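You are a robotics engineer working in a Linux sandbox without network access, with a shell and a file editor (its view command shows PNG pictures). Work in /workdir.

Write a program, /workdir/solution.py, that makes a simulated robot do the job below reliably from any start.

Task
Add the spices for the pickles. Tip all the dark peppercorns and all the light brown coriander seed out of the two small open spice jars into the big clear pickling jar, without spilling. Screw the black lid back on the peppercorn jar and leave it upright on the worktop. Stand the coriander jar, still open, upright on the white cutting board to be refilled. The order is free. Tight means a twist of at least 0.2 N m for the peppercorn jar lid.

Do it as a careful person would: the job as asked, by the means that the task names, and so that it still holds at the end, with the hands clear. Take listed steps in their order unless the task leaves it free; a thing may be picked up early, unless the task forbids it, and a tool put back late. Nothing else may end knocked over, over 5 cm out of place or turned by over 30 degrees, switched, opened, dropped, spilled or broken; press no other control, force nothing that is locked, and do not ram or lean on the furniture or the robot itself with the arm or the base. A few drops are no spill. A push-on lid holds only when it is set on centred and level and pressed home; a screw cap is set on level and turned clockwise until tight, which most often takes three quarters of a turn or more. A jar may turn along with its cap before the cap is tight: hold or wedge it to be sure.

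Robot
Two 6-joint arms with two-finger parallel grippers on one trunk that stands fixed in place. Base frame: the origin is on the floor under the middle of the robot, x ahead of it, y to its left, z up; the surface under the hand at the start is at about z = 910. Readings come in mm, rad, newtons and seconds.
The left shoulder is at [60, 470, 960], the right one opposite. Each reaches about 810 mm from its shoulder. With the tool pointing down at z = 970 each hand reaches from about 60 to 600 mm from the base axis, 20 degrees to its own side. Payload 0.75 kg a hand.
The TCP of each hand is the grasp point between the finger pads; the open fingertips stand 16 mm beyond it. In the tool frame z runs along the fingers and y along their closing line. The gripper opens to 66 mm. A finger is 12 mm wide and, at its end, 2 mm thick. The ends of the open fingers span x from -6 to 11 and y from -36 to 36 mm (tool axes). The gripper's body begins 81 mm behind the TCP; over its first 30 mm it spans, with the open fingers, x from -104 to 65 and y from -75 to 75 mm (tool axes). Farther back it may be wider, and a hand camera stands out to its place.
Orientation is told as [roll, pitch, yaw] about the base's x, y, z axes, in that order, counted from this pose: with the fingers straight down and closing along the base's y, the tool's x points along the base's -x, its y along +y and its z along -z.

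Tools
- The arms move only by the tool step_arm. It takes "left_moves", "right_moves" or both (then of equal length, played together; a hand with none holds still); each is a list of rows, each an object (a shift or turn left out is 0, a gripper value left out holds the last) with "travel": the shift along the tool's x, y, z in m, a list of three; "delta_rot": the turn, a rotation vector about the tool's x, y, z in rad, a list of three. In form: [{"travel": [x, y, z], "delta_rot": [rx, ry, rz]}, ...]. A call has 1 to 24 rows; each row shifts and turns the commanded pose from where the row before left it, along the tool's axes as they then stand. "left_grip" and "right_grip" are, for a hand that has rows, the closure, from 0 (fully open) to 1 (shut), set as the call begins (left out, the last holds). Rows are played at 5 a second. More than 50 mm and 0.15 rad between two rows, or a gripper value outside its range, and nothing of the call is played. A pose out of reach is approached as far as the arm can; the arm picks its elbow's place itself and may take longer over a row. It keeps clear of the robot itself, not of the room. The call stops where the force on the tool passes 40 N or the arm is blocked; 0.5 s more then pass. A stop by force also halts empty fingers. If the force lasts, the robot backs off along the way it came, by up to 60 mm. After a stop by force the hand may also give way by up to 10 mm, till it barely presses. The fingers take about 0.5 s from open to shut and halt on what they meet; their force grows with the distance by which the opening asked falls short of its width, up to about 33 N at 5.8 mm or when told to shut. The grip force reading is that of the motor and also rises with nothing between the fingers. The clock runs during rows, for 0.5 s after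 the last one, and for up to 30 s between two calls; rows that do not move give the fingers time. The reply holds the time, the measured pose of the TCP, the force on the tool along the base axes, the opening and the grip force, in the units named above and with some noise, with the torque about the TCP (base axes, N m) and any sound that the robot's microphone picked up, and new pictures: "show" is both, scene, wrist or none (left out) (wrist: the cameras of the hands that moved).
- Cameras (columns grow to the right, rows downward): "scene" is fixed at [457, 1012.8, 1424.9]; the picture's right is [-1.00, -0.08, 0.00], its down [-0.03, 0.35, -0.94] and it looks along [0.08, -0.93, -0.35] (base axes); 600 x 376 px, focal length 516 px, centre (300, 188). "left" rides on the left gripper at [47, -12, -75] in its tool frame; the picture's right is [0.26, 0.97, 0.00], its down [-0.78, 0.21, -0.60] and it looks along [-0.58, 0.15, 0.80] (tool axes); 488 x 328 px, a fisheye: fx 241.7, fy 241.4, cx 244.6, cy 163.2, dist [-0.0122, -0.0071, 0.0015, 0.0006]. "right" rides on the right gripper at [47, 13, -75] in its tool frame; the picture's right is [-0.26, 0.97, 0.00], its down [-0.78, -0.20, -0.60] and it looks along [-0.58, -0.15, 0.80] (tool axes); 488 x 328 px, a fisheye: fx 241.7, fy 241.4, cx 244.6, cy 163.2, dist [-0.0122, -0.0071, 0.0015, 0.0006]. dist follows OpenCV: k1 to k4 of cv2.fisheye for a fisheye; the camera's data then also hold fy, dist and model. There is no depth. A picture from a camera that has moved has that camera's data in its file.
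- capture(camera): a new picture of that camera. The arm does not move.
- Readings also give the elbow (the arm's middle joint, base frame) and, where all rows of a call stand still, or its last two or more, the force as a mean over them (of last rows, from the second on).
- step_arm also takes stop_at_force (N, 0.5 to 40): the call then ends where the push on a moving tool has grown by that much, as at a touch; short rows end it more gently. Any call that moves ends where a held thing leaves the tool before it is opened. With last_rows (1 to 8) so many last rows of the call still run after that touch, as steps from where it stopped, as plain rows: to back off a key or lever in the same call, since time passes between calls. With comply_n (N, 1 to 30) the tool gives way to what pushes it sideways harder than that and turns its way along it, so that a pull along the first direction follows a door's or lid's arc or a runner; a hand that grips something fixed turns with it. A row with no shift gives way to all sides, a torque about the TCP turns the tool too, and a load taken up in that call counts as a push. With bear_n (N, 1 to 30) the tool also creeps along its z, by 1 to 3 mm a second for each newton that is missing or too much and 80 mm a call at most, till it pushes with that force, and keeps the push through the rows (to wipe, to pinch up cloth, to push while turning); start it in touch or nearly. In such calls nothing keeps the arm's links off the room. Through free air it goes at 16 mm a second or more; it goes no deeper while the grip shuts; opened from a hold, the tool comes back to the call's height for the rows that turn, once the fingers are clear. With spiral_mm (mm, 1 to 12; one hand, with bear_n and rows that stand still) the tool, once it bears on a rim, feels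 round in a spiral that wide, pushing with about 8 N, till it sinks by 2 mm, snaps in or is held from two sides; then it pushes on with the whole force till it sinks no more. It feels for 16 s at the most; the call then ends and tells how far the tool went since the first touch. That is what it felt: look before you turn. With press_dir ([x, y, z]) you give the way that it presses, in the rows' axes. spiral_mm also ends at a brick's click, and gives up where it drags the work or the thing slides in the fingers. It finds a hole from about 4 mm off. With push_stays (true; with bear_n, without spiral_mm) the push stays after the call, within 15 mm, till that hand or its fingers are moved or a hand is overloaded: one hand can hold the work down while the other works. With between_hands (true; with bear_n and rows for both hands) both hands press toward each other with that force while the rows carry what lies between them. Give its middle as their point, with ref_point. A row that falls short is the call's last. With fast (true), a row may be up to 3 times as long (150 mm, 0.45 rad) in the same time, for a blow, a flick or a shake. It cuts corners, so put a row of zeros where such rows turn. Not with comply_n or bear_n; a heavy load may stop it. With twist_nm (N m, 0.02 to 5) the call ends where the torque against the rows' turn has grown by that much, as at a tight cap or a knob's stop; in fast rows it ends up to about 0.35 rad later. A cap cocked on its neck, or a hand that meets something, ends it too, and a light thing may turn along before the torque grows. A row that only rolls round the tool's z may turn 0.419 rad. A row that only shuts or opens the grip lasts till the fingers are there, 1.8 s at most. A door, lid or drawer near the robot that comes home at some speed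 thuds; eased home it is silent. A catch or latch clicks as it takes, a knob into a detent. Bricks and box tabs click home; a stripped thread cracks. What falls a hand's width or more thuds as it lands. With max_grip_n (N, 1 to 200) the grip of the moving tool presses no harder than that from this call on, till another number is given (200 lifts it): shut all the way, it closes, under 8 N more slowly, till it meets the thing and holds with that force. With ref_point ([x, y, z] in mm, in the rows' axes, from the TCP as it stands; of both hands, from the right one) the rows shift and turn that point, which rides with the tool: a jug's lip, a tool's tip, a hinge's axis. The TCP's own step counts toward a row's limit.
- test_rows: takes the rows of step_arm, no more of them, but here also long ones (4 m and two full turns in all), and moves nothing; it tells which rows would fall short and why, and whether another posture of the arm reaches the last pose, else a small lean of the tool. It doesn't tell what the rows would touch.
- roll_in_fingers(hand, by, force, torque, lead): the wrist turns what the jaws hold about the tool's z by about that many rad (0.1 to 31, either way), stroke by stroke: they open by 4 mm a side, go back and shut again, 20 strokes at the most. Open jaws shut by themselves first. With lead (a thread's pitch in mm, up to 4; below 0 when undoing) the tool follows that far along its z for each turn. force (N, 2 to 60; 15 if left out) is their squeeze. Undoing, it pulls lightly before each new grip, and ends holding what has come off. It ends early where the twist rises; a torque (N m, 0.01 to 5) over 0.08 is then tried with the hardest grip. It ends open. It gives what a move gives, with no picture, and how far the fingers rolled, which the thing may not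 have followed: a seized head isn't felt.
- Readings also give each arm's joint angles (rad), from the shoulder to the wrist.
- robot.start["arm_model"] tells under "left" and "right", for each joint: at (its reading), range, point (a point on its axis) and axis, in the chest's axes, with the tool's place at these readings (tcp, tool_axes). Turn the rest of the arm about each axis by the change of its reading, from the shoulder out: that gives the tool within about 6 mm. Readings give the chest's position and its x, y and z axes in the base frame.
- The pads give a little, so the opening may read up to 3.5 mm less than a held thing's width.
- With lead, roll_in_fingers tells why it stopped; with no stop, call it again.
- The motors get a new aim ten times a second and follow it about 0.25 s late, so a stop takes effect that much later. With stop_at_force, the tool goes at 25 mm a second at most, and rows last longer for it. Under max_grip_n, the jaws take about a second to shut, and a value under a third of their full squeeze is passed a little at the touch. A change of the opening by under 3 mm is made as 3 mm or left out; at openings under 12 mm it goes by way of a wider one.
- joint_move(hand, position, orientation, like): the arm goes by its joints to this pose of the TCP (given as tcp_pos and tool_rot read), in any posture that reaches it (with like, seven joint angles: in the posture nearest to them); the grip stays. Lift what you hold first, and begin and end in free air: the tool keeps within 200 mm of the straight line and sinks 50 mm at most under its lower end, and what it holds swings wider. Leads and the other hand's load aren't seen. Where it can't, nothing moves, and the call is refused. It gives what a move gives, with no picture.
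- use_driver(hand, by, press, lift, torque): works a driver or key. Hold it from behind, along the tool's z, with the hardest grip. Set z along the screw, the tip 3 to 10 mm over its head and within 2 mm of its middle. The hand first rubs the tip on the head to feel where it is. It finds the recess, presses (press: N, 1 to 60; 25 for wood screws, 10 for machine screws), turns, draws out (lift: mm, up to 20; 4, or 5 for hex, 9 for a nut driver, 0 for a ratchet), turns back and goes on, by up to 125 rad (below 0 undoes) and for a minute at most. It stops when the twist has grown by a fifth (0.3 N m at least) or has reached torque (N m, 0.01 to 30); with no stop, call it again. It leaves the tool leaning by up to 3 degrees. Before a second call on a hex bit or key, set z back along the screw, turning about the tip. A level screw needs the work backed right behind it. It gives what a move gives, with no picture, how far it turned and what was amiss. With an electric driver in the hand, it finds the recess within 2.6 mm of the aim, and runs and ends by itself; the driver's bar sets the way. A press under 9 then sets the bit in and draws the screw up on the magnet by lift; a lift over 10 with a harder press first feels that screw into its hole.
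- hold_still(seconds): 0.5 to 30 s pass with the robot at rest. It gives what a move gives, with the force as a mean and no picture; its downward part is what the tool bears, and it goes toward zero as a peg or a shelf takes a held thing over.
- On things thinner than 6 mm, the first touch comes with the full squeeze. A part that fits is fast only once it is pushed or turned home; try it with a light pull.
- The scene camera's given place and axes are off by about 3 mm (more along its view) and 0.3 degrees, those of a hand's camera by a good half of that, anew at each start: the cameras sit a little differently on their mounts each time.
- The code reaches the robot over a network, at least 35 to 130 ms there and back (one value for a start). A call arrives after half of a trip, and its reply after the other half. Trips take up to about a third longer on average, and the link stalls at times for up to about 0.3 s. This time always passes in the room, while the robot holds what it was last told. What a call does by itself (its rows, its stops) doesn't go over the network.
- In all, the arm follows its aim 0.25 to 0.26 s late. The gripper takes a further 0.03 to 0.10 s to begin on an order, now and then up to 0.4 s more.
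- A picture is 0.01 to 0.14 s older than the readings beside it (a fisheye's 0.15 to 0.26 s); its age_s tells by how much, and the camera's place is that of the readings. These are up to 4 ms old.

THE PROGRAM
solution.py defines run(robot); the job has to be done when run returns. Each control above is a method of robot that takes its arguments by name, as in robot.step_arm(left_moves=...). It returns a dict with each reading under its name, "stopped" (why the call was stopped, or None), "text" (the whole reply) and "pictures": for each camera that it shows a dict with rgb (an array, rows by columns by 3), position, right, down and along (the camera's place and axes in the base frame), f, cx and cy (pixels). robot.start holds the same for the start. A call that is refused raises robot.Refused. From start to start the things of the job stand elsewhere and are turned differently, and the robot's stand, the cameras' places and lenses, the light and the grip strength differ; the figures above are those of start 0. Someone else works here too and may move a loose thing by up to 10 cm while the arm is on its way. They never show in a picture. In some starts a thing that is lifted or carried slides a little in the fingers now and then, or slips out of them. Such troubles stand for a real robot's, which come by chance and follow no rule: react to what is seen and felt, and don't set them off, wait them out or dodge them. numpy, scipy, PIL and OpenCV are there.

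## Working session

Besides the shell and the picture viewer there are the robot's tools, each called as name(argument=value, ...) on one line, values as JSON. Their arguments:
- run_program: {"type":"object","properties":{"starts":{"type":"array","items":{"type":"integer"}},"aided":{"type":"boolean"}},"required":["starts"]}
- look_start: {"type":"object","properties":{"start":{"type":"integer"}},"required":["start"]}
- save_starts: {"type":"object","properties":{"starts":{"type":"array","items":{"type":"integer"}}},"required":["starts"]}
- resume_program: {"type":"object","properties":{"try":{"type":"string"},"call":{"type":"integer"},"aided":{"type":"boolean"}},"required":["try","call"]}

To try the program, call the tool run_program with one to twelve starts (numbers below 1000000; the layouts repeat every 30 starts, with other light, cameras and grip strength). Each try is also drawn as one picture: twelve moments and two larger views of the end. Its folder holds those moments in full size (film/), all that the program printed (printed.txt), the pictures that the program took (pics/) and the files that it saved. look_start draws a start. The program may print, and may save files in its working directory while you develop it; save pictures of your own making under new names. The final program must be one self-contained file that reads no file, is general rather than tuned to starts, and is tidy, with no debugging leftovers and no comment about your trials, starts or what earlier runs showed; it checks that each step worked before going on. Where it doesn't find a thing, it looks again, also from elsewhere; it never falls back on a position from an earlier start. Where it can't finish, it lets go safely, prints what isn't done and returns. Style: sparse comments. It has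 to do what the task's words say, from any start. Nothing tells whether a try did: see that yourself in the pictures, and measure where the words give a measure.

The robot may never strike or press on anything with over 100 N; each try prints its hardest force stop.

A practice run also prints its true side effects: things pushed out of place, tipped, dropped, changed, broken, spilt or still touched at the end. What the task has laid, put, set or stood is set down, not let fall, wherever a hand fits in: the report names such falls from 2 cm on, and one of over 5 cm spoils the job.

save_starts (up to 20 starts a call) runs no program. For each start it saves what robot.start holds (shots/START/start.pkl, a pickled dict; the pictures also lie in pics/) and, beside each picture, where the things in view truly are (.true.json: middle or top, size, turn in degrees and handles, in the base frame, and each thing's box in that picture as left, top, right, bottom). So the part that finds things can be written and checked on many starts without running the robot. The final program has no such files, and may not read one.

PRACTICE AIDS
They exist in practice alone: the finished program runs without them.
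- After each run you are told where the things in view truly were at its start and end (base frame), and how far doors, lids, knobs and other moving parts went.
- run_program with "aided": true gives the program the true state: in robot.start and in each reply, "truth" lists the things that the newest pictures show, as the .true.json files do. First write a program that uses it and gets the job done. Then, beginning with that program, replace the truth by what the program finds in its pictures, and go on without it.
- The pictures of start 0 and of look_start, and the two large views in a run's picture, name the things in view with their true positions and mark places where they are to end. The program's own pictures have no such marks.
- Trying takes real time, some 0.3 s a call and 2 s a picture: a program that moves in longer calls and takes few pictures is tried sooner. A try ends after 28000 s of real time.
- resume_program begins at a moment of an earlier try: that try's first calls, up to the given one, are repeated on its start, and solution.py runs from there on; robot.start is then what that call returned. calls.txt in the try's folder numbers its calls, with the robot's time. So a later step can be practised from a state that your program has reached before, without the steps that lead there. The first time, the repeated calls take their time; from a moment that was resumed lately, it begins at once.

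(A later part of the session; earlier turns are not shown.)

View /workdir/runs/020_start5/film.png

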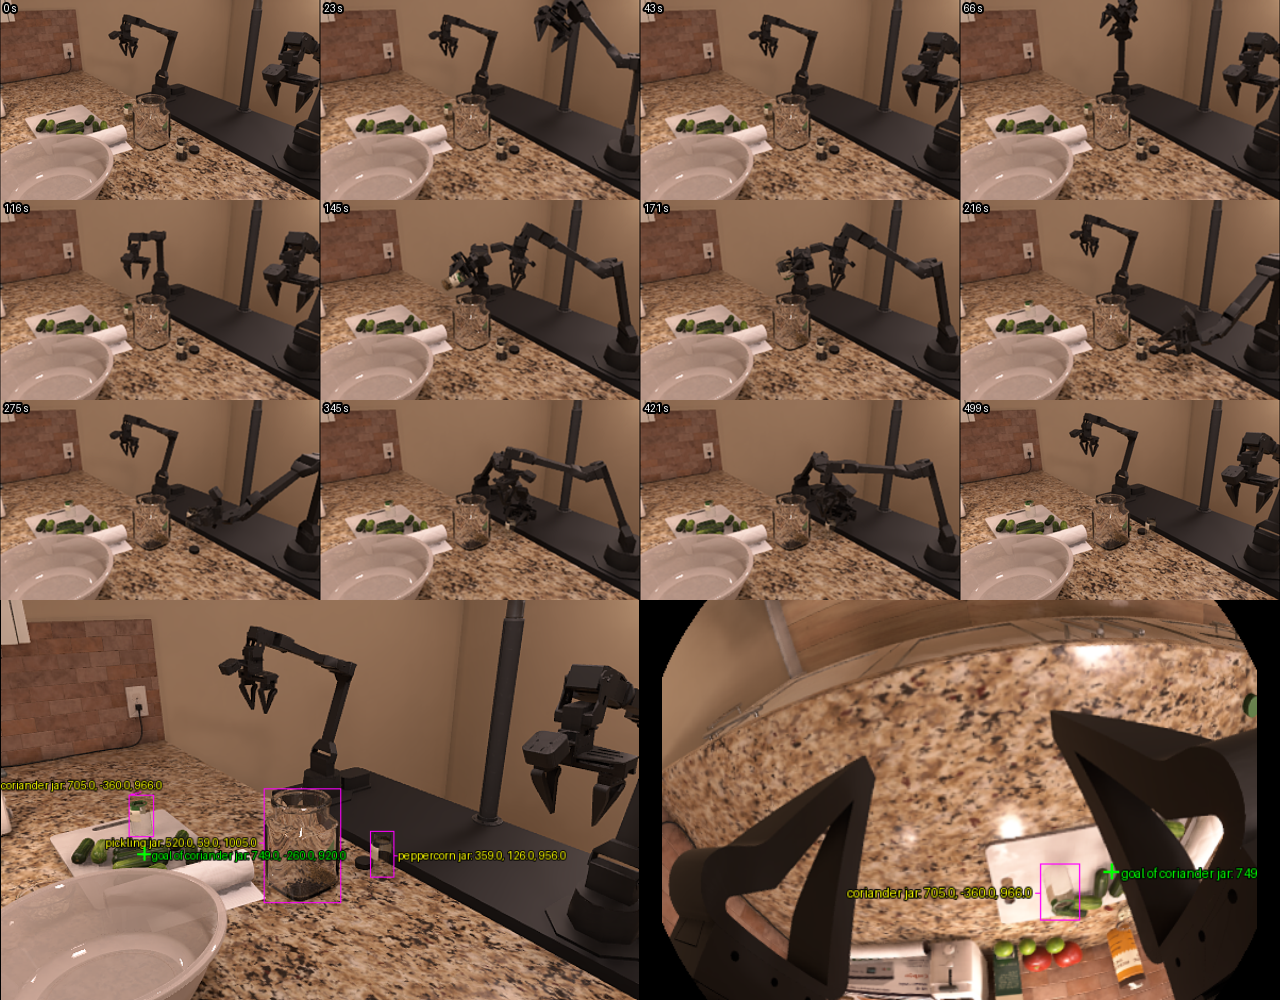

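```bash
cd /workdir && ls dev dev/src runs && wc -l dev/src/*
```

```text
dev:
build.sh
cal.pkl
d.sh
devwrap.py
e_job_old.py
exp1.py
exp10.py
exp2.py
exp3.py
exp4.py
exp5.py
exp6.py
exp7.py
exp8.py
exp9.py
holderviews.pkl
kin.py
lay.py
lib.py
replay.py
sheet.py
show.py
slips.py
src
t1.py
t10.py
t11.py
t12.py
t13.py
t14.py
t15.py
t16.py
t17.py
t18.py
t19.py
t2.py
t20.py
t21.py
t22.py
t23.py
t24.py
t25.py
t26.py
t27.py
t28.py
t29.py
t3.py
t30.py
t31.py
t4.py
t5.py
t6.py
t7.py
t8.py
t9.py
trace.py
v.pkl
vis0.py

dev/src:
a_geom.py
b_view.py
c_arm.py
d_scene.py
e_plan.py
f_job.py

runs:
003_start0
004_start0
004_start1
004_start2
005_start0
006_start0
007_start0
008_start0
009_start0
010_start0
011_start0
012_start0
013_start0
014_start0
015_start11
015_start14
015_start17
015_start19
015_start22
015_start23
015_start25
015_start28
015_start3
015_start6
015_start7
015_start9
016_start0
016_start3
016_start8
017_start3
017_start8
018_start3
018_start8
019_start3
019_start8
020_start0
020_start1
020_start10
020_start2
020_start4
020_start5
020_start6
020_start7
  141 dev/src/a_geom.py
  224 dev/src/b_view.py
  167 dev/src/c_arm.py
  144 dev/src/d_scene.py
  193 dev/src/e_plan.py
  447 dev/src/f_job.py
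 1316 total
```

```bash
cd /workdir/dev/src && cat a_geom.py b_view.py c_arm.py
```

```text
"""Tip two spice jars into the pickling jar, cap the peppercorn jar, stand the other on the board.

Lengths are in mm. The arms are first calibrated on the worktop's own pattern; all later places are
in that corrected frame.
"""
import functools
import itertools
import math

import cv2
import numpy as np
from scipy import ndimage, optimize
from scipy.spatial.transform import Rotation

DEG = math.pi / 180
UP = np.array([0.0, 0.0, 1.0])
FINGERS_DOWN = np.diag([-1.0, 1.0, -1.0])
TOP = 910.0


class Trouble(Exception):
    """A step cannot be done or did not work."""


# ---------------------------------------------------------------- geometry

def unit(v):
    v = np.asarray(v, float)
    return v / np.linalg.norm(v, axis=-1, keepdims=True)


def rot(v):
    return cv2.Rodrigues(np.array(v, float))[0]


def rotvec(R):
    return Rotation.from_matrix(R).as_rotvec()


def pose(R, p):
    T = np.eye(4)
    T[:3, :3] = R
    T[:3, 3] = p
    return T


def inv(T):
    return pose(T[:3, :3].T, -T[:3, :3].T @ T[:3, 3])


def apply(T, points):
    return np.asarray(points, float) @ T[:3, :3].T + T[:3, 3]


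def shifted(T, d):
    return pose(T[:3, :3], T[:3, 3] + d)


def nudged(T, d):
    return pose(rot(d[3:]) @ T[:3, :3], T[:3, 3] + d[:3])


def difference(A, B):
    """The shift and turn that `nudged` needs to bring B to A."""
    return np.r_[A[:3, 3] - B[:3, 3], rotvec(A[:3, :3] @ B[:3, :3].T)]


def at(xy, height):
    return np.array([xy[0], xy[1], TOP + height])


def heading(azimuth):
    return np.array([math.cos(azimuth), math.sin(azimuth), 0.0])


def tool_frame(azimuth, dip, roll=0.0):
    """Fingers toward `azimuth` and `dip` below level; at roll 0 the hand camera is underneath."""
    return rot(UP * azimuth) @ rot([0, dip + math.pi / 2, 0]) @ rot(UP * roll)


def line(A, B, step=20.0, turn=0.1):
    """Poses from A (left out) straight to B."""
    d = difference(B, A)
    n = max(1, math.ceil(np.linalg.norm(d[:3]) / step), math.ceil(np.linalg.norm(d[3:]) / turn))
    return [nudged(A, d * k / n) for k in range(1, n + 1)]


def about_y(a):
    c, s = math.cos(a), math.sin(a)
    return np.array([[c, 0, s], [0, 1, 0], [-s, 0, c]])


def about_z(a):
    c, s = math.cos(a), math.sin(a)
    return np.array([[c, -s, 0], [s, c, 0], [0, 0, 1]])


class Chain:
    """An elbow-up arm with a spherical wrist.

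    Angles: heading, upper arm from the vertical, elbow, forearm roll, wrist bend, tool roll.
    """

    def __init__(self, model, chest):
        joints = [k for k, axis in enumerate(model["axis"]) if np.linalg.norm(axis) > 0.5]
        points = np.array(model["point"])[joints] + chest
        tcp = np.array(model["tcp"]) + chest
        self.shoulder = points[1]
        self.upper, self.fore, self.tool = np.linalg.norm(
            np.diff([points[1], points[2], points[4], tcp], axis=0), axis=1)
        u, _, vt = np.linalg.svd(np.array(model["tool_axes"]).T)
        self.home = self.inverse(pose(u @ vt, tcp))
        turns = np.array([rotvec(self.forward(self.home + 0.1 * step)[:3, :3] @ (u @ vt).T)
                          for step in np.eye(6)])
        sign = np.sign(np.sum(turns * np.array(model["axis"])[joints], axis=1))
        travel = np.array(model["range"])[joints] - np.array(model["at"])[joints][:, None]
        self.low, self.high = np.sort(self.home[:, None] + sign[:, None] * travel, axis=1).T

    def links(self, a):
        """Elbow, wrist and tool pose."""
        plane = about_z(a[0])
        elbow = self.shoulder + self.upper * (plane @ about_y(a[1]))[:, 2]
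        forearm = plane @ about_y(a[1] + a[2])
        wrist = elbow + self.fore * forearm[:, 2]
        R = forearm @ about_z(a[3]) @ about_y(a[4]) @ about_z(a[5])
        return elbow, wrist, pose(R, wrist + self.tool * R[:, 2])

    def forward(self, a):
        return self.links(a)[2]

    def inverse(self, T):
        """Angles with the wrist bent forward; out of reach, the elbow comes back straight."""
        x, y, z = T[:3, 3] - self.tool * T[:3, 2] - self.shoulder
        out = math.hypot(x, y)
        cosine = (out ** 2 + z ** 2 - self.upper ** 2 - self.fore ** 2) / (2 * self.upper * self.fore)
        elbow = math.acos(max(-1.0, min(1.0, cosine)))
        lean = math.atan2(out, z) - math.atan2(self.fore * math.sin(elbow),
                                               self.upper + self.fore * math.cos(elbow))
        W = (about_z(math.atan2(y, x)) @ about_y(lean + elbow)).T @ T[:3, :3]
        return np.array([math.atan2(y, x), lean, elbow, math.atan2(W[1, 2], W[0, 2]),
                         math.acos(max(-1.0, min(1.0, W[2, 2]))), math.atan2(W[2, 1], -W[2, 0])])


# ---------------------------------------------------------------- pictures

class View:
    """A hand camera's picture, with the camera's best known pose T."""

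    def __init__(self, picture, arm, angles):
        self.arm, self.angles = arm, angles
        self.T = arm.camera(angles)
        self.rgb = np.ascontiguousarray(picture["rgb"][..., :3])
        self.gray = cv2.cvtColor(self.rgb, cv2.COLOR_RGB2GRAY).astype(np.float32)
        self.focal = np.array([picture["f"], picture.get("fy", picture["f"])])
        self.centre = np.array([picture["cx"], picture["cy"]])
        self.dist = np.array(picture.get("dist", np.zeros(4)))
        self.colour = blur(np.log(self.rgb + 15.0), 0.7)
        self.edges = functools.cache(lambda scale: edge_field(self.colour, scale))

    def stretch(self, angle):
        k, square = self.dist, angle * angle
        return 1 + square * (k[0] + square * (k[1] + square * (k[2] + square * k[3])))

    def local(self, points):
        return (points - self.T[:3, 3]) @ self.T[:3, :3]

    def project(self, points):
        p = self.local(points)
        off = np.hypot(p[..., 0], p[..., 1]) + 1e-9
        angle = np.arctan2(off, p[..., 2])
        scale = angle * self.stretch(np.minimum(angle, 1.3)) / off
        return p[..., :2] * scale[..., None] * self.focal + self.centre

    def rays(self, pixels):
        """Directions in the base frame."""
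        m = (pixels - self.centre) / self.focal
        off = np.linalg.norm(m, axis=-1) + 1e-9
        angle = off
        for _ in range(4):
            angle = off / self.stretch(angle)
        return np.concatenate([m * (np.sin(angle) / off)[..., None], np.cos(angle)[..., None]],
                              -1) @ self.T[:3, :3].T

    def sample(self, image, points):
        """The image's values at a 2-D array of points, and which of them the fingers leave in view."""
        pixels = self.project(points).astype(np.float32)
        return (cv2.remap(image, pixels, None, cv2.INTER_LINEAR),
                cv2.remap(self.arm.window, pixels, None, cv2.INTER_NEAREST) > 0)


class Grid:
    """Square cells on a level plane; rows run along x."""

    def __init__(self, low, high, cell):
        self.low, self.cell = np.array(low, float), cell
        self.xy = np.dstack(np.meshgrid(np.arange(low[0], high[0], cell),
                                        np.arange(low[1], high[1], cell), indexing="ij"))
        self.shape = self.xy.shape[:2]

    def points(self, height=0.0):
        return np.dstack([self.xy, np.full(self.shape, TOP + height)])

    def place(self, index):
        return self.low + self.cell * np.asarray(index, float)

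    def index(self, xy):
        return (np.asarray(xy)[..., :2] - self.low) / self.cell

    def flatten(self, view, image, height=0.0):
        """The image as seen from straight above, and where that is to be trusted."""
        points = self.points(height)
        values, seen = view.sample(image, points)
        return values, seen & (unit(view.T[:3, 3] - points)[..., 2] > 0.4)


WORKTOP = Grid((200, -760), (900, 640), 2.0)


def blur(image, sigma):
    return cv2.GaussianBlur(np.asarray(image, np.float32), (0, 0), sigma)


def local_mean(image, seen, sigma):
    return blur(image * seen, sigma) / (blur(seen, sigma) + 1e-4)


def disc(radius):
    return cv2.getStructuringElement(cv2.MORPH_ELLIPSE, (2 * int(radius) + 1,) * 2)


def shrunk(mask, radius):
    return cv2.erode(mask.astype(np.uint8), disc(radius), borderValue=0) > 0


def grown(mask, radius):
    return cv2.dilate(mask.astype(np.uint8), disc(radius)) > 0


def edge_field(colour, scale):
    """At each pixel the edge's direction, with its angle doubled, as long as the edge stands out."""
    if scale > 1:
        colour = blur(colour, math.sqrt(scale ** 2 - 1))
    gx, gy = cv2.Sobel(colour, -1, 1, 0) * scale / 8, cv2.Sobel(colour, -1, 0, 1) * scale / 8
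    xx, xy, yy = (blur(product.mean(axis=2), 0.6 * scale) for product in (gx * gx, gx * gy, gy * gy))
    field = np.dstack([yy - xx, -2 * xy]) / (xx + yy + 0.05 ** 2 + 0.5 * blur(xx + yy, 4 * scale))[..., None]
    return field - 0.7 * blur(field, 5 * scale)


def pattern(gray, seen):
    """The fine pattern of a flattened picture, whatever its brightness."""
    log = np.log(gray + 10)
    return (local_mean(log, seen, 0.7) - local_mean(log, seen, 6)) * seen


def finger_window(views):
    """Pixels that the open fingers and the lens hood leave free: the others are dark in every view."""
    bright = np.percentile([blur(v.gray, 1) / np.percentile(v.gray, 80) for v in views], 85, axis=0)
    dark = grown(shrunk(bright < 0.42, 3), 3).astype(np.uint8)
    for outline in cv2.findContours(dark, cv2.RETR_EXTERNAL, cv2.CHAIN_APPROX_SIMPLE)[0]:
        if cv2.boundingRect(outline)[2] < dark.shape[1] / 2:
            cv2.fillConvexPoly(dark, cv2.convexHull(outline), 1)
    return shrunk(dark == 0, 3).astype(np.uint8)


# ---------------------------------------------------------------- calibration

ERROR_SPREAD = np.r_[np.array([2, 1, 1, 5, 2, 4]) * DEG,        # joint zeros
                     5, 5, 12, np.array([0.5, 0.5, 0.1]) * DEG,  # place of the arm's foot
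                     2, 2, 2, np.full(3, 0.25 * DEG)]            # camera on its mount
VIEW_SPREAD = np.repeat([0.6, 0.1 * DEG], 3)


def worktop_features(view):
    gray, seen = WORKTOP.flatten(view, view.gray)
    image = np.clip(128 + 250 * pattern(gray, seen), 0, 255).astype(np.uint8)
    finder = cv2.SIFT_create(1200, contrastThreshold=0.03, sigma=1.2, enable_precise_upscale=True)
    keys, looks = finder.detectAndCompute(image, shrunk(seen, 4).astype(np.uint8))
    return WORKTOP.place(np.reshape([key.pt[::-1] for key in keys], (-1, 2))), looks


def shared_points(views, reach):
    """For each two views, the rays along which both see the same specks of the worktop."""
    features = [worktop_features(view) for view in views]
    pairs = []
    for i, j in itertools.combinations(range(len(views)), 2):
        (a, looks_a), (b, looks_b) = features[i], features[j]
        if min(len(a), len(b)) < 20:
            continue
        near = (np.linalg.norm(a[:, None] - b[None], axis=2) < reach).astype(np.uint8)
        found = [m[0] for m in cv2.BFMatcher().knnMatch(looks_a, looks_b, 2, mask=near)
                 if m and m[0].distance < min(280, 0.8 * m[-1].distance if len(m) > 1 else 280)]
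        if len(found) < 15:
            continue
        a, b = a[[m.queryIdx for m in found]], b[[m.trainIdx for m in found]]
        good = cv2.findHomography(a, b, cv2.RANSAC, 2.5)[1].ravel() > 0
        if good.sum() >= 15:
            rays = [unit(views[k].local(np.c_[xy[good], np.full(good.sum(), TOP)]))
                    for k, xy in ((i, a), (j, b))]
            pairs.append((i, j, *rays))
    return pairs


def on_worktop(camera, rays):
    d = rays @ camera[:3, :3].T
    return camera[:3, 3] + d * ((TOP - camera[2, 3]) / d[:, 2])[:, None]


def mismatch(A, B, rays_a, rays_b):
    """How far, in about pixels, camera B's rays miss where camera A's rays meet the worktop."""
    return 240 * (unit((on_worktop(A, rays_a) - B[:3, 3]) @ B[:3, :3]) - rays_b)


def adjust(arms, views, pairs, slacks):
    """Fit the arms' errors and the views' poses so that the shared points agree."""
    first = 6 * len(views)
    size = len(ERROR_SPREAD)
    steps = np.diag(VIEW_SPREAD / 100)
    for slack in slacks:
        H = np.zeros((first + size * len(arms),) * 2)
        g = np.zeros(len(H))

        def add(columns, J, residual, weight=1.0):
            H[np.ix_(columns, columns)] += (J.T * weight) @ J
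            g[columns] += (J.T * weight) @ residual

        own = {arm: first + size * k + np.arange(size) for k, arm in enumerate(arms)}
        for arm in arms:
            add(own[arm], np.diag(1 / ERROR_SPREAD), arm.error / ERROR_SPREAD)
        for k, view in enumerate(views):
            model = view.arm.camera(view.angles)
            J = np.transpose([difference(view.arm.camera(view.angles, view.arm.error + step), model)
                              for step in np.diag(ERROR_SPREAD / 100)]) / (ERROR_SPREAD / 100)
            add(np.r_[6 * k:6 * k + 6, own[view.arm]], np.c_[np.eye(6), -J] / VIEW_SPREAD[:, None],
                difference(view.T, model) / VIEW_SPREAD)
        misses = []
        for i, j, a, b in pairs:
            A, B = views[i].T, views[j].T
            miss = mismatch(A, B, a, b)
            moved = ([mismatch(nudged(A, step), B, a, b) for step in steps]
                     + [mismatch(A, nudged(B, step), a, b) for step in steps])
            J = (np.array(moved) - miss).reshape(12, -1).T / np.tile(VIEW_SPREAD / 100, 2)
            misses.append(np.linalg.norm(miss, axis=1))
            add(np.r_[6 * i:6 * i + 6, 6 * j:6 * j + 6], J, miss.ravel(),
                np.repeat(1 / (1 + (misses[-1] / slack) ** 2), 3))
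        change = -np.linalg.solve(H, g)
        for k, view in enumerate(views):
            view.T = nudged(view.T, change[6 * k:6 * k + 6])
        for arm in arms:
            arm.error = arm.error + change[own[arm]]
    return float(np.median(np.concatenate(misses)))


def calibrate(arms, views):
    """Fit the arms' errors; returns the specks that were seen to lie in the worktop's plane."""
    for arm in arms:
        arm.window = finger_window([view for view in views if view.arm is arm])
    for reach, slacks in ((200, (50, 20, 5, 2, 1)), (12, (2, 1, 0.5, 0.5))):
        pairs = shared_points(views, reach)
        if len(pairs) < len(views):
            raise Trouble("the worktop's pattern is not seen well enough to calibrate the arms")
        miss = adjust(arms, views, pairs, slacks)
    if miss > 1:
        raise Trouble("the pictures of the worktop do not agree")
    return np.vstack([on_worktop(views[i].T, a)[np.linalg.norm(mismatch(views[i].T, views[j].T, a, b), axis=1) < 1]
                      for i, j, a, b in pairs])


# ---------------------------------------------------------------- one arm

DROOP = np.array([0, 13, -4, 0, 5, 0]) / 1000   # how far each joint rests from its aim, rad
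STICK = np.array([2.5, 13, 6, 3, 4, 3]) / 1000  # and how far friction holds it back
OPEN = 66.0
HAND = np.array(                                # balls that cover the open hand: tool x, y, z, radius
    [(x, side * y, z, radius) for side in (-1, 1) for x, y, z, radius in (
        (1, 35, 10, 6), (0, 39, -5, 7), (0, 46, -22, 13), (0, 53, -45, 21), (0, 51, -68, 22), (47, 12, -88, 18),
        (-15, 20, -97, 19), (15, 20, -97, 19), (-15, 58, -97, 20), (15, 58, -97, 20))]
    + [(-85, 0, -115, 32), (-50, 0, -120, 25), (0, 0, -130, 35), (0, 0, -165, 38), (0, 0, -200, 38)], float)


def sweep(first, last):
    """Even steps of the joints."""
    n = max(1, math.ceil(np.linalg.norm((last - first) * [16, 16, 12, 9, 9, 8])))
    return np.linspace(first, last, n + 1)[1:]


def backed(T, distance):
    return shifted(T, -distance * T[:3, 2])


def stack(thing, T):
    """Balls that cover a thing with its foot at the pose T."""
    core = np.outer(np.linspace(thing.radius - 4, thing.height - thing.radius + 4, 3), UP)
    return np.c_[apply(T, core), [thing.radius] * 3]


class Arm:
    """One arm, steered in the corrected frame. `held` is its load's pose in the tool's frame."""

    def __init__(self, robot, name):
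        start = robot.start
        self.robot, self.name = robot, name
        self.chain = Chain(start["arm_model"][name], np.array(start["chest position"]))
        self.side = float(np.sign(self.chain.shoulder[1]))
        self.error = np.zeros(len(ERROR_SPREAD))
        self.window = self.load = self.held = None
        self.note(start)
        self.forget_aim()
        picture = start["pictures"][name]
        u, _, vt = np.linalg.svd(np.column_stack([picture[k] for k in ("right", "down", "along")]))
        self.mount = inv(self.read) @ pose(u @ vt, picture["position"])

    def note(self, reply):
        self.reply = reply
        turn = Rotation.from_euler("xyz", reply[self.name + "_tool_rot"]).as_matrix()
        self.read = pose(turn @ FINGERS_DOWN, reply[self.name + "_tcp_pos"])
        self.angles = self.chain.inverse(self.read)
        self.width, self.squeeze = reply[self.name + "_gripper_width"], reply[self.name + "_finger_force"]

    def foot(self, error):
        R = rot(error[9:12])
        return pose(R, self.chain.shoulder - R @ self.chain.shoulder + error[6:9])

    def tool(self, angles=None, error=None):
        """Where the tool truly is when the motors read these angles."""
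        angles = self.angles if angles is None else angles
        error = self.error if error is None else error
        return self.foot(error) @ self.chain.forward(angles + error[:6])

    def camera(self, angles, error=None):
        error = self.error if error is None else error
        return self.tool(angles, error) @ nudged(self.mount, error[12:])

    def solve(self, T):
        """The motor angles that put the tool truly at T."""
        return self.chain.inverse(inv(self.foot(self.error)) @ T) - self.error[:6]

    def bearing(self, point):
        return math.atan2(point[1] - self.chain.shoulder[1], point[0] - self.chain.shoulder[0])

    def distance(self, point):
        return float(np.linalg.norm((point - self.chain.shoulder)[:2]))

    def slack(self, path):
        """How far, in hundredths of a rad, a path keeps from joint limits, a straight arm and a straight wrist."""
        path = np.array(path)
        if len(path) > 1 and np.abs(np.diff(path, axis=0)).max() > 1.2:
            return -100.0
        true = path + self.error[:6]
        return 100 * min((path - self.chain.low).min(), (self.chain.high - path).min(),
                         true[:, 2].min() - 0.1, true[:, 4].min() - 0.12)

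    def balls(self, angles, width=OPEN):
        """Balls that cover the arm and the hand: x, y, z, radius."""
        elbow, wrist, T = self.chain.links(angles + self.error[:6])
        hand = HAND[:, :3] - np.outer(np.sign(HAND[:, 1]) * (HAND[:, 2] > -80), [0, (OPEN - width) / 2, 0])
        centres = np.vstack([self.chain.shoulder + np.outer([0.4, 0.6, 0.8], elbow - self.chain.shoulder),
                             elbow + np.outer(np.arange(6) / 6, wrist - elbow), apply(T, hand)])
        return np.c_[apply(self.foot(self.error), centres), np.r_[[55] * 4, [40] * 5, HAND[:, 3]]]

    def bulk(self, angles=None):
        """The same with the fingers as they are, and with the load."""
        angles = self.goal if angles is None else angles
        balls = self.balls(angles, self.width)
        return np.vstack([balls, stack(self.load, self.tool(angles) @ self.held)]) if self.load else balls

    def forget_aim(self):
        """After the robot has steered by itself, carry on from where the tool stands."""
        self.goal, self.aim = self.angles, self.read
        self.way, self.trim = np.zeros(6), DROOP.copy()

    def rows(self, path):
        """Rows through these motor angles, each aimed past its goal by the joints' friction."""
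        if self.slack([self.goal, *path]) < -10:
            raise Trouble(f"the {self.name} arm cannot reach where it is to go")
        rows = []
        for angles in path:
            change = angles - self.goal
            self.way = np.where(np.abs(change) > 4e-4, np.sign(change), self.way)
            self.goal = angles
            for T in line(self.aim, self.chain.forward(angles - DROOP + self.way * STICK + self.trim), 48, 0.145):
                step = inv(self.aim) @ T
                rows.append({"travel": (step[:3, 3] / 1000).tolist(), "delta_rot": rotvec(step[:3, :3]).tolist()})
                self.aim = T
        return rows

    def feel(self, rows, **options):
        """Play rows that may be ended early; says whether they were."""
        for k in range(0, len(rows), 24):
            self.note(self.robot.step_arm(**{self.name + "_moves": rows[k:k + 24]}, **options))
            if self.reply["stopped"] or "out of reach" in self.reply["text"]:
                self.forget_aim()
                return True
        return False

    def play(self, rows, **options):
        if self.feel(rows, **options):
            raise Trouble(self.reply["stopped"] or f"the {self.name} arm fell short")
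        if self.load and not self.grips(self.load):
            raise Trouble(f"the {self.load.name} has slipped out of the fingers")

    def follow(self, poses):
        self.play(self.rows([self.solve(T) for T in poses]))

    def move(self, T, step=20.0):
        self.follow(line(self.tool(self.goal), T, step))

    def settle(self, within=1.5):
        """Correct the aim until the tool stands at its goal."""
        goal = self.goal
        for _ in range(6):
            off = difference(self.tool(goal), self.tool())
            if np.linalg.norm(off[:3]) < within and np.linalg.norm(off[3:]) < within * 0.5 * DEG:
                break
            miss = goal - self.angles
            miss = np.where(np.abs(miss) > within * np.array([0.6, 0.6, 0.8, 2, 2, 3]) / 1000, miss, 0)
            self.trim = np.clip(self.trim + miss, -0.06, 0.06)
            self.goal = goal - miss
            self.play(self.rows([goal]))

    def grips(self, thing):
        return -6 < self.width - 2 * thing.radius < 3 and self.squeeze > 8

    def shut(self):
        self.play([{}] * 3, **{self.name + "_grip": 1.0})

    def open(self):
        self.load = None
        self.play([{}] * 3, **{self.name + "_grip": 0.0})

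    def look(self):
        self.play([{}], show="wrist")
        return View(self.reply["pictures"][self.name], self, self.angles)
```

```bash
cd /workdir/dev/src && cat d_scene.py e_plan.py
```

```text
# ---------------------------------------------------------------- the things

def ring(radius, height, count, middle=0, span=360, thickness=0.0):
    """A level circle or arc, in degrees from the viewer (at +x): points, tangents, sideways offsets."""
    a = (middle + ((np.arange(count) + 0.5) / count - 0.5) * span) * DEG
    return np.c_[radius * np.cos(a), radius * np.sin(a), np.full(count, height), -np.sin(a), np.cos(a), 0 * a,
                 thickness / 2 * (-1) ** np.arange(count)]


def flanks(low, high, count):
    """The same for both sides of a silhouette, from one (radius, height) to another."""
    side = np.c_[np.linspace((0, *low), (0, *high), count),
                 np.tile(unit(np.subtract((0, *high), (0, *low))), (count, 1)), np.zeros(count)]
    return np.vstack([side, side * [1, -1, 1, 1, -1, 1, 1]])


def lattice(*spans):
    """All whole-numbered points within these spans of zero."""
    return np.array(list(itertools.product(*(range(-n, n + 1) for n in spans))), float)


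class Thing:
    """A round thing: its bulk as (radius, height) drums, its edges, where its tint shows, and a sure score."""

    def __init__(self, name, bulk, edges, tinted, plain, tint, sure):
        self.name, self.bulk, self.tint, self.sure = name, bulk, np.array(tint), sure
        self.radius, self.height = bulk[0][0], bulk[-1][1]
        self.edges, self.tinted, self.plain = np.vstack(edges), tinted[:, :3], plain[:, :3]
        self.foot, self.full = None, False

    def score(self, views, feet, axes=UP, tint=1.0):
        """How well the views agree with the thing standing at each of these feet."""
        feet, axes = np.broadcast_arrays(np.atleast_2d(feet), axes)
        total, weight = np.zeros((2, len(feet)))
        for view in views:
            middles = feet + axes * self.edges[:, 2].mean()
            eye = view.T[:3, 3] - middles
            far = np.linalg.norm(eye, axis=1)
            use = view.sample(view.gray, middles[:, None])[1][:, 0] & (far < 650)
            if not use.any():
                continue
            side = unit(np.cross(axes[use], eye[use]))
            frames = np.stack([np.cross(side, axes[use]), side, axes[use]], axis=1)
            foot = feet[use, None]
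            tangents = self.edges[:, 3:6] @ frames
            points = foot + self.edges[:, :3] @ frames + self.edges[:, 6:] * unit(np.cross(tangents, eye[use, None]))
            dx, dy = unit(view.project(points + tangents) - view.project(points)).transpose(2, 0, 1)
            edge, seen = view.sample(view.edges(max(1, round(500 / np.median(far)) / 2)), points)
            agree = np.mean(seen * (edge[..., 0] * (dx * dx - dy * dy) + edge[..., 1] * 2 * dx * dy), axis=1)
            if tint:
                (on, free_on), (off, free_off) = (view.sample(view.colour, foot + marks @ frames)
                                                  for marks in (self.tinted, self.plain))
                contrast = (on.mean(axis=1) - off.mean(axis=1)) @ self.tint
                agree += tint * np.minimum(contrast, 0.15) * (free_on.all(axis=1) & free_off.all(axis=1))
            near = np.minimum(1, (330 / far[use]) ** 2)
            total[use] += near * agree
            weight[use] += near * seen.mean(axis=1)
        return total / (weight + 0.15 * len(views))


GREEN = np.array([-1.0, 2.0, -1.0])
SPICE_EDGES = [ring(18.6, 77.7, 24, thickness=2.0), ring(24, 43.5, 10), flanks((24, 47), (24, 61), 3),
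               flanks((23, 66), (19.5, 73), 2), flanks((21.5, 8), (21.5, 20), 2)]
LID_EDGES = [ring(20, 14, 20), ring(20, 0, 8, 0, 180)]


def spice_jar(name, tint):
    return Thing(name, [(24, 93)], SPICE_EDGES, ring(18.6, 77.7, 8), flanks((32, 45), (30, 80), 3), tint, 0.24)


def small_lid(name, tint):
    return Thing(name, [(20, 15)], LID_EDGES, ring(12, 15, 6), ring(30, 7, 8), tint, 0.3)


def pickling_jar():
    edges = [ring(55.3, 186.5, 40, thickness=7), ring(50, 180, 8, 180, 125), ring(50, 155.5, 8, 180, 100)]
    return Thing("pickling jar", [(80, 150), (59, 190)], edges, ring(55.3, 186.5, 16), ring(68, 190, 16),
                 (-0.3, 0, 0.15), 0.18)


BOARD_HEIGHT = 10.0
CLUTTER_HEIGHT = 75.0


def depth(mask):
    """How far each cell of the worktop grid lies inside the mask."""
    return ndimage.distance_transform_edt(mask) * WORKTOP.cell


def opened(mask, radius):
    return depth(depth(mask) <= radius) <= radius


def closed(mask, radius):
    return ~opened(~mask, radius)


def largest(mask):
    parts = ndimage.label(mask)[0]
    return mask & (parts == np.argmax(np.bincount(parts.ravel(), mask.ravel())))


def read_map(field, points):
    return ndimage.map_coordinates(field, np.moveaxis(WORKTOP.index(points), -1, 0), order=1, mode="nearest")


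class Room:
    """Distance maps of the worktop, the white board and the clutter, from the colours seen on them."""

    def __init__(self, views, specks):
        cells = np.round(WORKTOP.index(specks)).astype(int)
        stone = np.zeros(WORKTOP.shape, bool)
        stone[tuple(cells[((cells >= 0) & (cells < WORKTOP.shape)).all(axis=1)].T)] = True
        layers = []
        for view in views:
            colour, seen = WORKTOP.flatten(view, view.colour, BOARD_HEIGHT)
            if (seen & stone).sum() > 30:
                colour -= np.median(colour[seen & grown(stone, 5)], axis=0)
                layers.append(np.ma.array(colour, mask=np.dstack([~seen] * 3)))
        colour = blur(np.ma.median(np.ma.stack(layers), axis=0).filled(0), 1.5)
        bluish, bright = colour[..., 2] - colour[..., 0] > 0.2, colour.mean(axis=2)
        green = colour @ GREEN > 0.24
        white = bluish & (bright > 0.15) & (bright > ndimage.maximum_filter(bright, 7) - 0.06)

        slab = largest(opened(closed(bluish & (bright > 0.15) | green, 24), 100))
        room = depth(white) * slab
        if room.max() < 50:
            raise Trouble("no free part of a white board is seen")
        board = depth(~largest(room > 40)) <= 50
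        clutter = opened(closed(bluish | green, 10) & ~board, 26) | green & slab

        top = np.zeros(WORKTOP.shape, np.uint8)
        solid = opened(closed(stone | slab, 40), 30).astype(np.uint8)
        cv2.fillConvexPoly(top, cv2.convexHull(cv2.findNonZero(solid)), 1)
        self.to_edge = depth(np.pad(top, 1))[1:-1, 1:-1]
        self.to_clutter = depth(~clutter)
        self.to_board = depth(~board)
        self.on_board = depth(board)

    def support(self, points):
        """The points, set on the worktop or on the board."""
        return np.c_[points[:, :2], TOP + BOARD_HEIGHT * (read_map(self.to_board, points) == 0)]


# ---------------------------------------------------------------- planning

APPROACH = 70.0  # the straight way in to a grip
LIFT = 40.0
ENOUGH = 9.0     # margins are mm of clearance or hundredths of a rad of joint travel, whichever is less
GOOD = 18.0
AMPLE = 30.0


def grip(dip, height, beyond=0.0):
    """A standing thing's pose in the tool, with the point at `height` on its axis `beyond` the TCP."""
    return inv(backed(pose(tool_frame(0, dip * DEG), height * UP), beyond))


POURING_GRIPS = [grip(20, 52), grip(27, 52), grip(34, 52)]
MOVING_GRIPS = POURING_GRIPS + [grip(45, 55), grip(56, 56)]
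HOLDING_GRIP = grip(5, 63, 5)
TURNING_GRIP = grip(90, 8, 11.5)
LID_GRIPS = [TURNING_GRIP, grip(104, 8.5, 11.5), grip(118, 9, 11.5), grip(70, 9, 11.5)]
SEATED = 85.5    # height of the lid's lower edge on the neck before it is turned
LOOK_ROLL, FULL_ROLL = 62, 170


def tipped(held, mouth, azimuth, roll):
    """The tool's pose with its jar rolled by so many degrees and the lip just short of the mouth's middle."""
    R = tool_frame(azimuth, np.interp(abs(roll), [0, 120, FULL_ROLL], [10, 10, 3]) * DEG, roll * DEG)
    axis = R @ held[:3, 2]
    lip = R @ apply(held, 93 * UP) - 15 * (UP - axis * axis[2])
    short = np.interp(abs(roll), [0, LOOK_ROLL], [50, 0]) * heading(azimuth) + 18 * axis
    height = np.interp(abs(roll), [0, LOOK_ROLL, 100, 130, FULL_ROLL], [275, 275, 262, 260, 291])
    return pose(R, at(mouth - short - lip, height))


def choose(spots, *ratings):
    """The first spot that all ratings give a good margin, else the best one; and that margin."""
    best = None, 0.0
    for foot in spots:
        margin = AMPLE
        for rating in ratings:
            if margin > best[1]:
                margin = min(margin, rating(foot))
        if margin > best[1]:
            best = foot, margin
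        if margin > GOOD:
            break
    return best


class Planner:
    def __init__(self, arms, things):
        self.arms, self.things = arms, things
        self.room = None

    def other(self, arm):
        return self.arms[1 - self.arms.index(arm)]

    def gaps(self, balls, ignore=(), floor=False, beside=None):
        """For each row of balls, its least distance from the room, the things and the balls `beside`."""
        centres = balls[..., :3]
        solids = [(read_map(self.room.to_clutter, centres), TOP + CLUTTER_HEIGHT)]
        if floor:
            solids += [(0, TOP), (read_map(self.room.to_board, centres), TOP + BOARD_HEIGHT)]
        for thing in self.things:
            if thing.foot is not None and thing not in ignore and all(arm.load is not thing for arm in self.arms):
                away = np.linalg.norm(centres[..., :2] - thing.foot[:2], axis=-1)
                solids += [(away - radius, thing.foot[2] + height) for radius, height in thing.bulk]
        gaps = [np.hypot(np.maximum(out, 0), np.maximum(centres[..., 2] - top, 0)) for out, top in solids]
        if beside is not None:
            gaps.append((np.linalg.norm(centres[..., None, :] - beside[:, :3], axis=-1) - beside[:, 3]).min(axis=-1))
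        return (np.min(gaps, axis=0) - balls[..., 3]).min(axis=-1)

    def margin(self, arm, poses, ignore=(), beside=None, width=OPEN):
        path = [arm.solve(T) for T in poses]
        slack = arm.slack(path)
        if slack < 0:
            return slack - AMPLE
        balls = np.array([arm.balls(angles, width) for angles in path])
        return min(slack, AMPLE, self.gaps(balls, ignore, beside=beside).min())

    def stance(self, arm, foot, held, ignore, beside=None):
        """The best margin for this grip of a thing at this foot, and the tool's pose for it."""
        options = []
        for turn in np.arange(-180, 180, 10) * DEG:
            T = pose(about_z(arm.bearing(foot) + turn), foot) @ inv(held)
            margin = self.margin(arm, [backed(T, APPROACH), T, shifted(T, LIFT * UP)], ignore, beside)
            options.append((margin - abs(turn), margin, T))
        return max(options, key=lambda option: option[0])[1:]

    def best_grip(self, arm, foot, grips, ignore, beside=None):
        """Margin, grip and tool pose; a later grip has to be clearly better than an earlier one."""
        best = None
        for held in grips:
            margin, T = self.stance(arm, foot, held, ignore, beside)
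            if best is None or margin > best[0] + 3:
                best = margin, held, T
            if best[0] > GOOD:
                break
        return best

    def pouring(self, arm, held, jar):
        """The best margin for pouring into the jar, the tool's azimuth and the way to roll."""
        options = []
        for turn, way in itertools.product(np.arange(-1.2, 1.21, 0.1), (-1, 1)):
            azimuth = arm.bearing(jar.foot) + turn
            poses = [tipped(held, jar.foot, azimuth, way * roll) for roll in np.linspace(0, FULL_ROLL + 10, 9)]
            margin = arm.slack([arm.solve(T) for T in poses])
            options.append((min(margin, AMPLE) - 3 * abs(turn), margin, azimuth, way))
        return max(options)[1:]

    def stroke(self, arm, foot, ignore, holder):
        """The longest clockwise run of headings through which the hand can turn a lid on a jar at this foot."""
        runs = [[]]
        for roll in np.arange(160, -161, -10) * DEG:
            turn = arm.bearing(foot) + roll
            T = pose(about_z(turn), foot + (SEATED - 3) * UP) @ inv(TURNING_GRIP)
            if self.margin(arm, [shifted(T, 30 * UP), T], ignore, holder, 48) > ENOUGH:
                runs[-1].append(turn)
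            else:
                runs.append([])
        return max(runs, key=len)

    def capping(self, turner, foot, ignore):
        """The margin for one hand to hold a jar at this foot while the other turns its lid."""
        holder = self.other(turner)
        margin, T = self.stance(holder, foot, HOLDING_GRIP, ignore)
        if margin < ENOUGH:
            return margin
        return min(margin, 1.5 * (len(self.stroke(turner, foot, ignore, holder.balls(holder.solve(T), 46))) - 1))

    def spots(self, thing, near, ignore=()):
        """Free places on the worktop, the nearest to `near` first."""
        feet = WORKTOP.points()[::8, ::8].reshape(-1, 3)
        free = (read_map(self.room.to_edge, feet) > 45) & (read_map(self.room.to_board, feet) > 50)
        free &= self.gaps(np.c_[feet, np.full(len(feet), thing.radius)][:, None], [thing, *ignore]) > 35
        return sorted(feet[free], key=lambda foot: np.linalg.norm(foot - near))[:500]

    def board_spots(self):
        feet = WORKTOP.points(BOARD_HEIGHT)[::4, ::4].reshape(-1, 3)
        inside = read_map(self.room.on_board, feet)
        return feet[np.argsort(-inside)[:np.sum(inside > 50)]]

    def viewpoints(self, arm, thing, beside):
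        """Tool poses that show the thing between the fingers with nothing in the way, the best first."""
        point = thing.foot + thing.edges[:, 2].mean() * UP
        options = []
        for turn, dip, far in itertools.product((0, -0.5, 0.5, -1, 1), (92, 78, 105, 68), (270, 330, 400, 470)):
            R = tool_frame(arm.bearing(point) + turn, dip * DEG)
            eye = point - far * R @ [-0.7, 0, 0.714]
            T = pose(R, eye - R @ arm.mount[:3, 3])
            sight = np.c_[np.linspace(eye, point, 8)[:-1], np.linspace(5, 22, 7)][None]
            margin = self.margin(arm, [T], beside=beside)
            if margin > GOOD and self.gaps(sight, [thing], beside=self.other(arm).bulk())[0] > 0:
                options.append((margin - 6 * abs(turn) - 0.025 * (dip - 92) ** 2 - 0.08 * far, T))
        return [T for _, T in sorted(options, key=lambda option: -option[0])]

    def exits(self, arm, angles):
        """Straight ways up from these angles."""
        T = arm.tool(angles)
        ways = [[angles]]
        for rise, inward in itertools.product((60, 130, 210), (0, 0.7)):
            end = shifted(T, rise * (UP - inward * heading(angles[0])))
            ways.append([angles] + [arm.solve(P) for P in line(T, end, 30)])
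        return [way for way in ways if len(way) == 1 or arm.slack(way[1:]) > 2]

    def route(self, arm, goal):
        """The shortest of some ways to these angles that keeps clear of everything and spills nothing."""
        paths = []
        for out, back in itertools.product(self.exits(arm, arm.goal), self.exits(arm, goal)):
            for vias in ([], [(out[-1] + back[-1]) / 2 - [0, 0.3, 0, 0, 0, 0]], [arm.chain.home]):
                stops = [out[-1], *vias, back[-1]]
                paths.append(np.vstack([out, *map(sweep, stops, stops[1:]), *back[-2::-1]]))
        beside = self.other(arm).bulk()
        best = -ENOUGH, None
        for path in sorted(paths, key=len):
            if arm.slack(path) < -10:
                continue
            tools = [arm.tool(angles) for angles in path]
            if arm.load and arm.load.full and min((T @ arm.held)[2, 2] for T in tools) < math.cos(35 * DEG):
                continue
            balls = np.array([arm.bulk(angles) for angles in path])
            gaps = self.gaps(balls, floor=True, beside=beside)
            gone = np.r_[0, np.cumsum(np.linalg.norm(np.diff(balls[..., :3], axis=0), axis=-1).max(axis=1))]
            need = np.minimum(AMPLE, np.minimum(gaps[0] + 0.12 * gone, gaps[-1] + 0.12 * (gone[-1] - gone)))
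            spare = (gaps - need).min()
            if spare > best[0]:
                best = spare, path[1:]
            if spare > -3:
                break
        if best[1] is None:
            raise Trouble(f"the {arm.name} arm has no clear way")
        return best[1]
```

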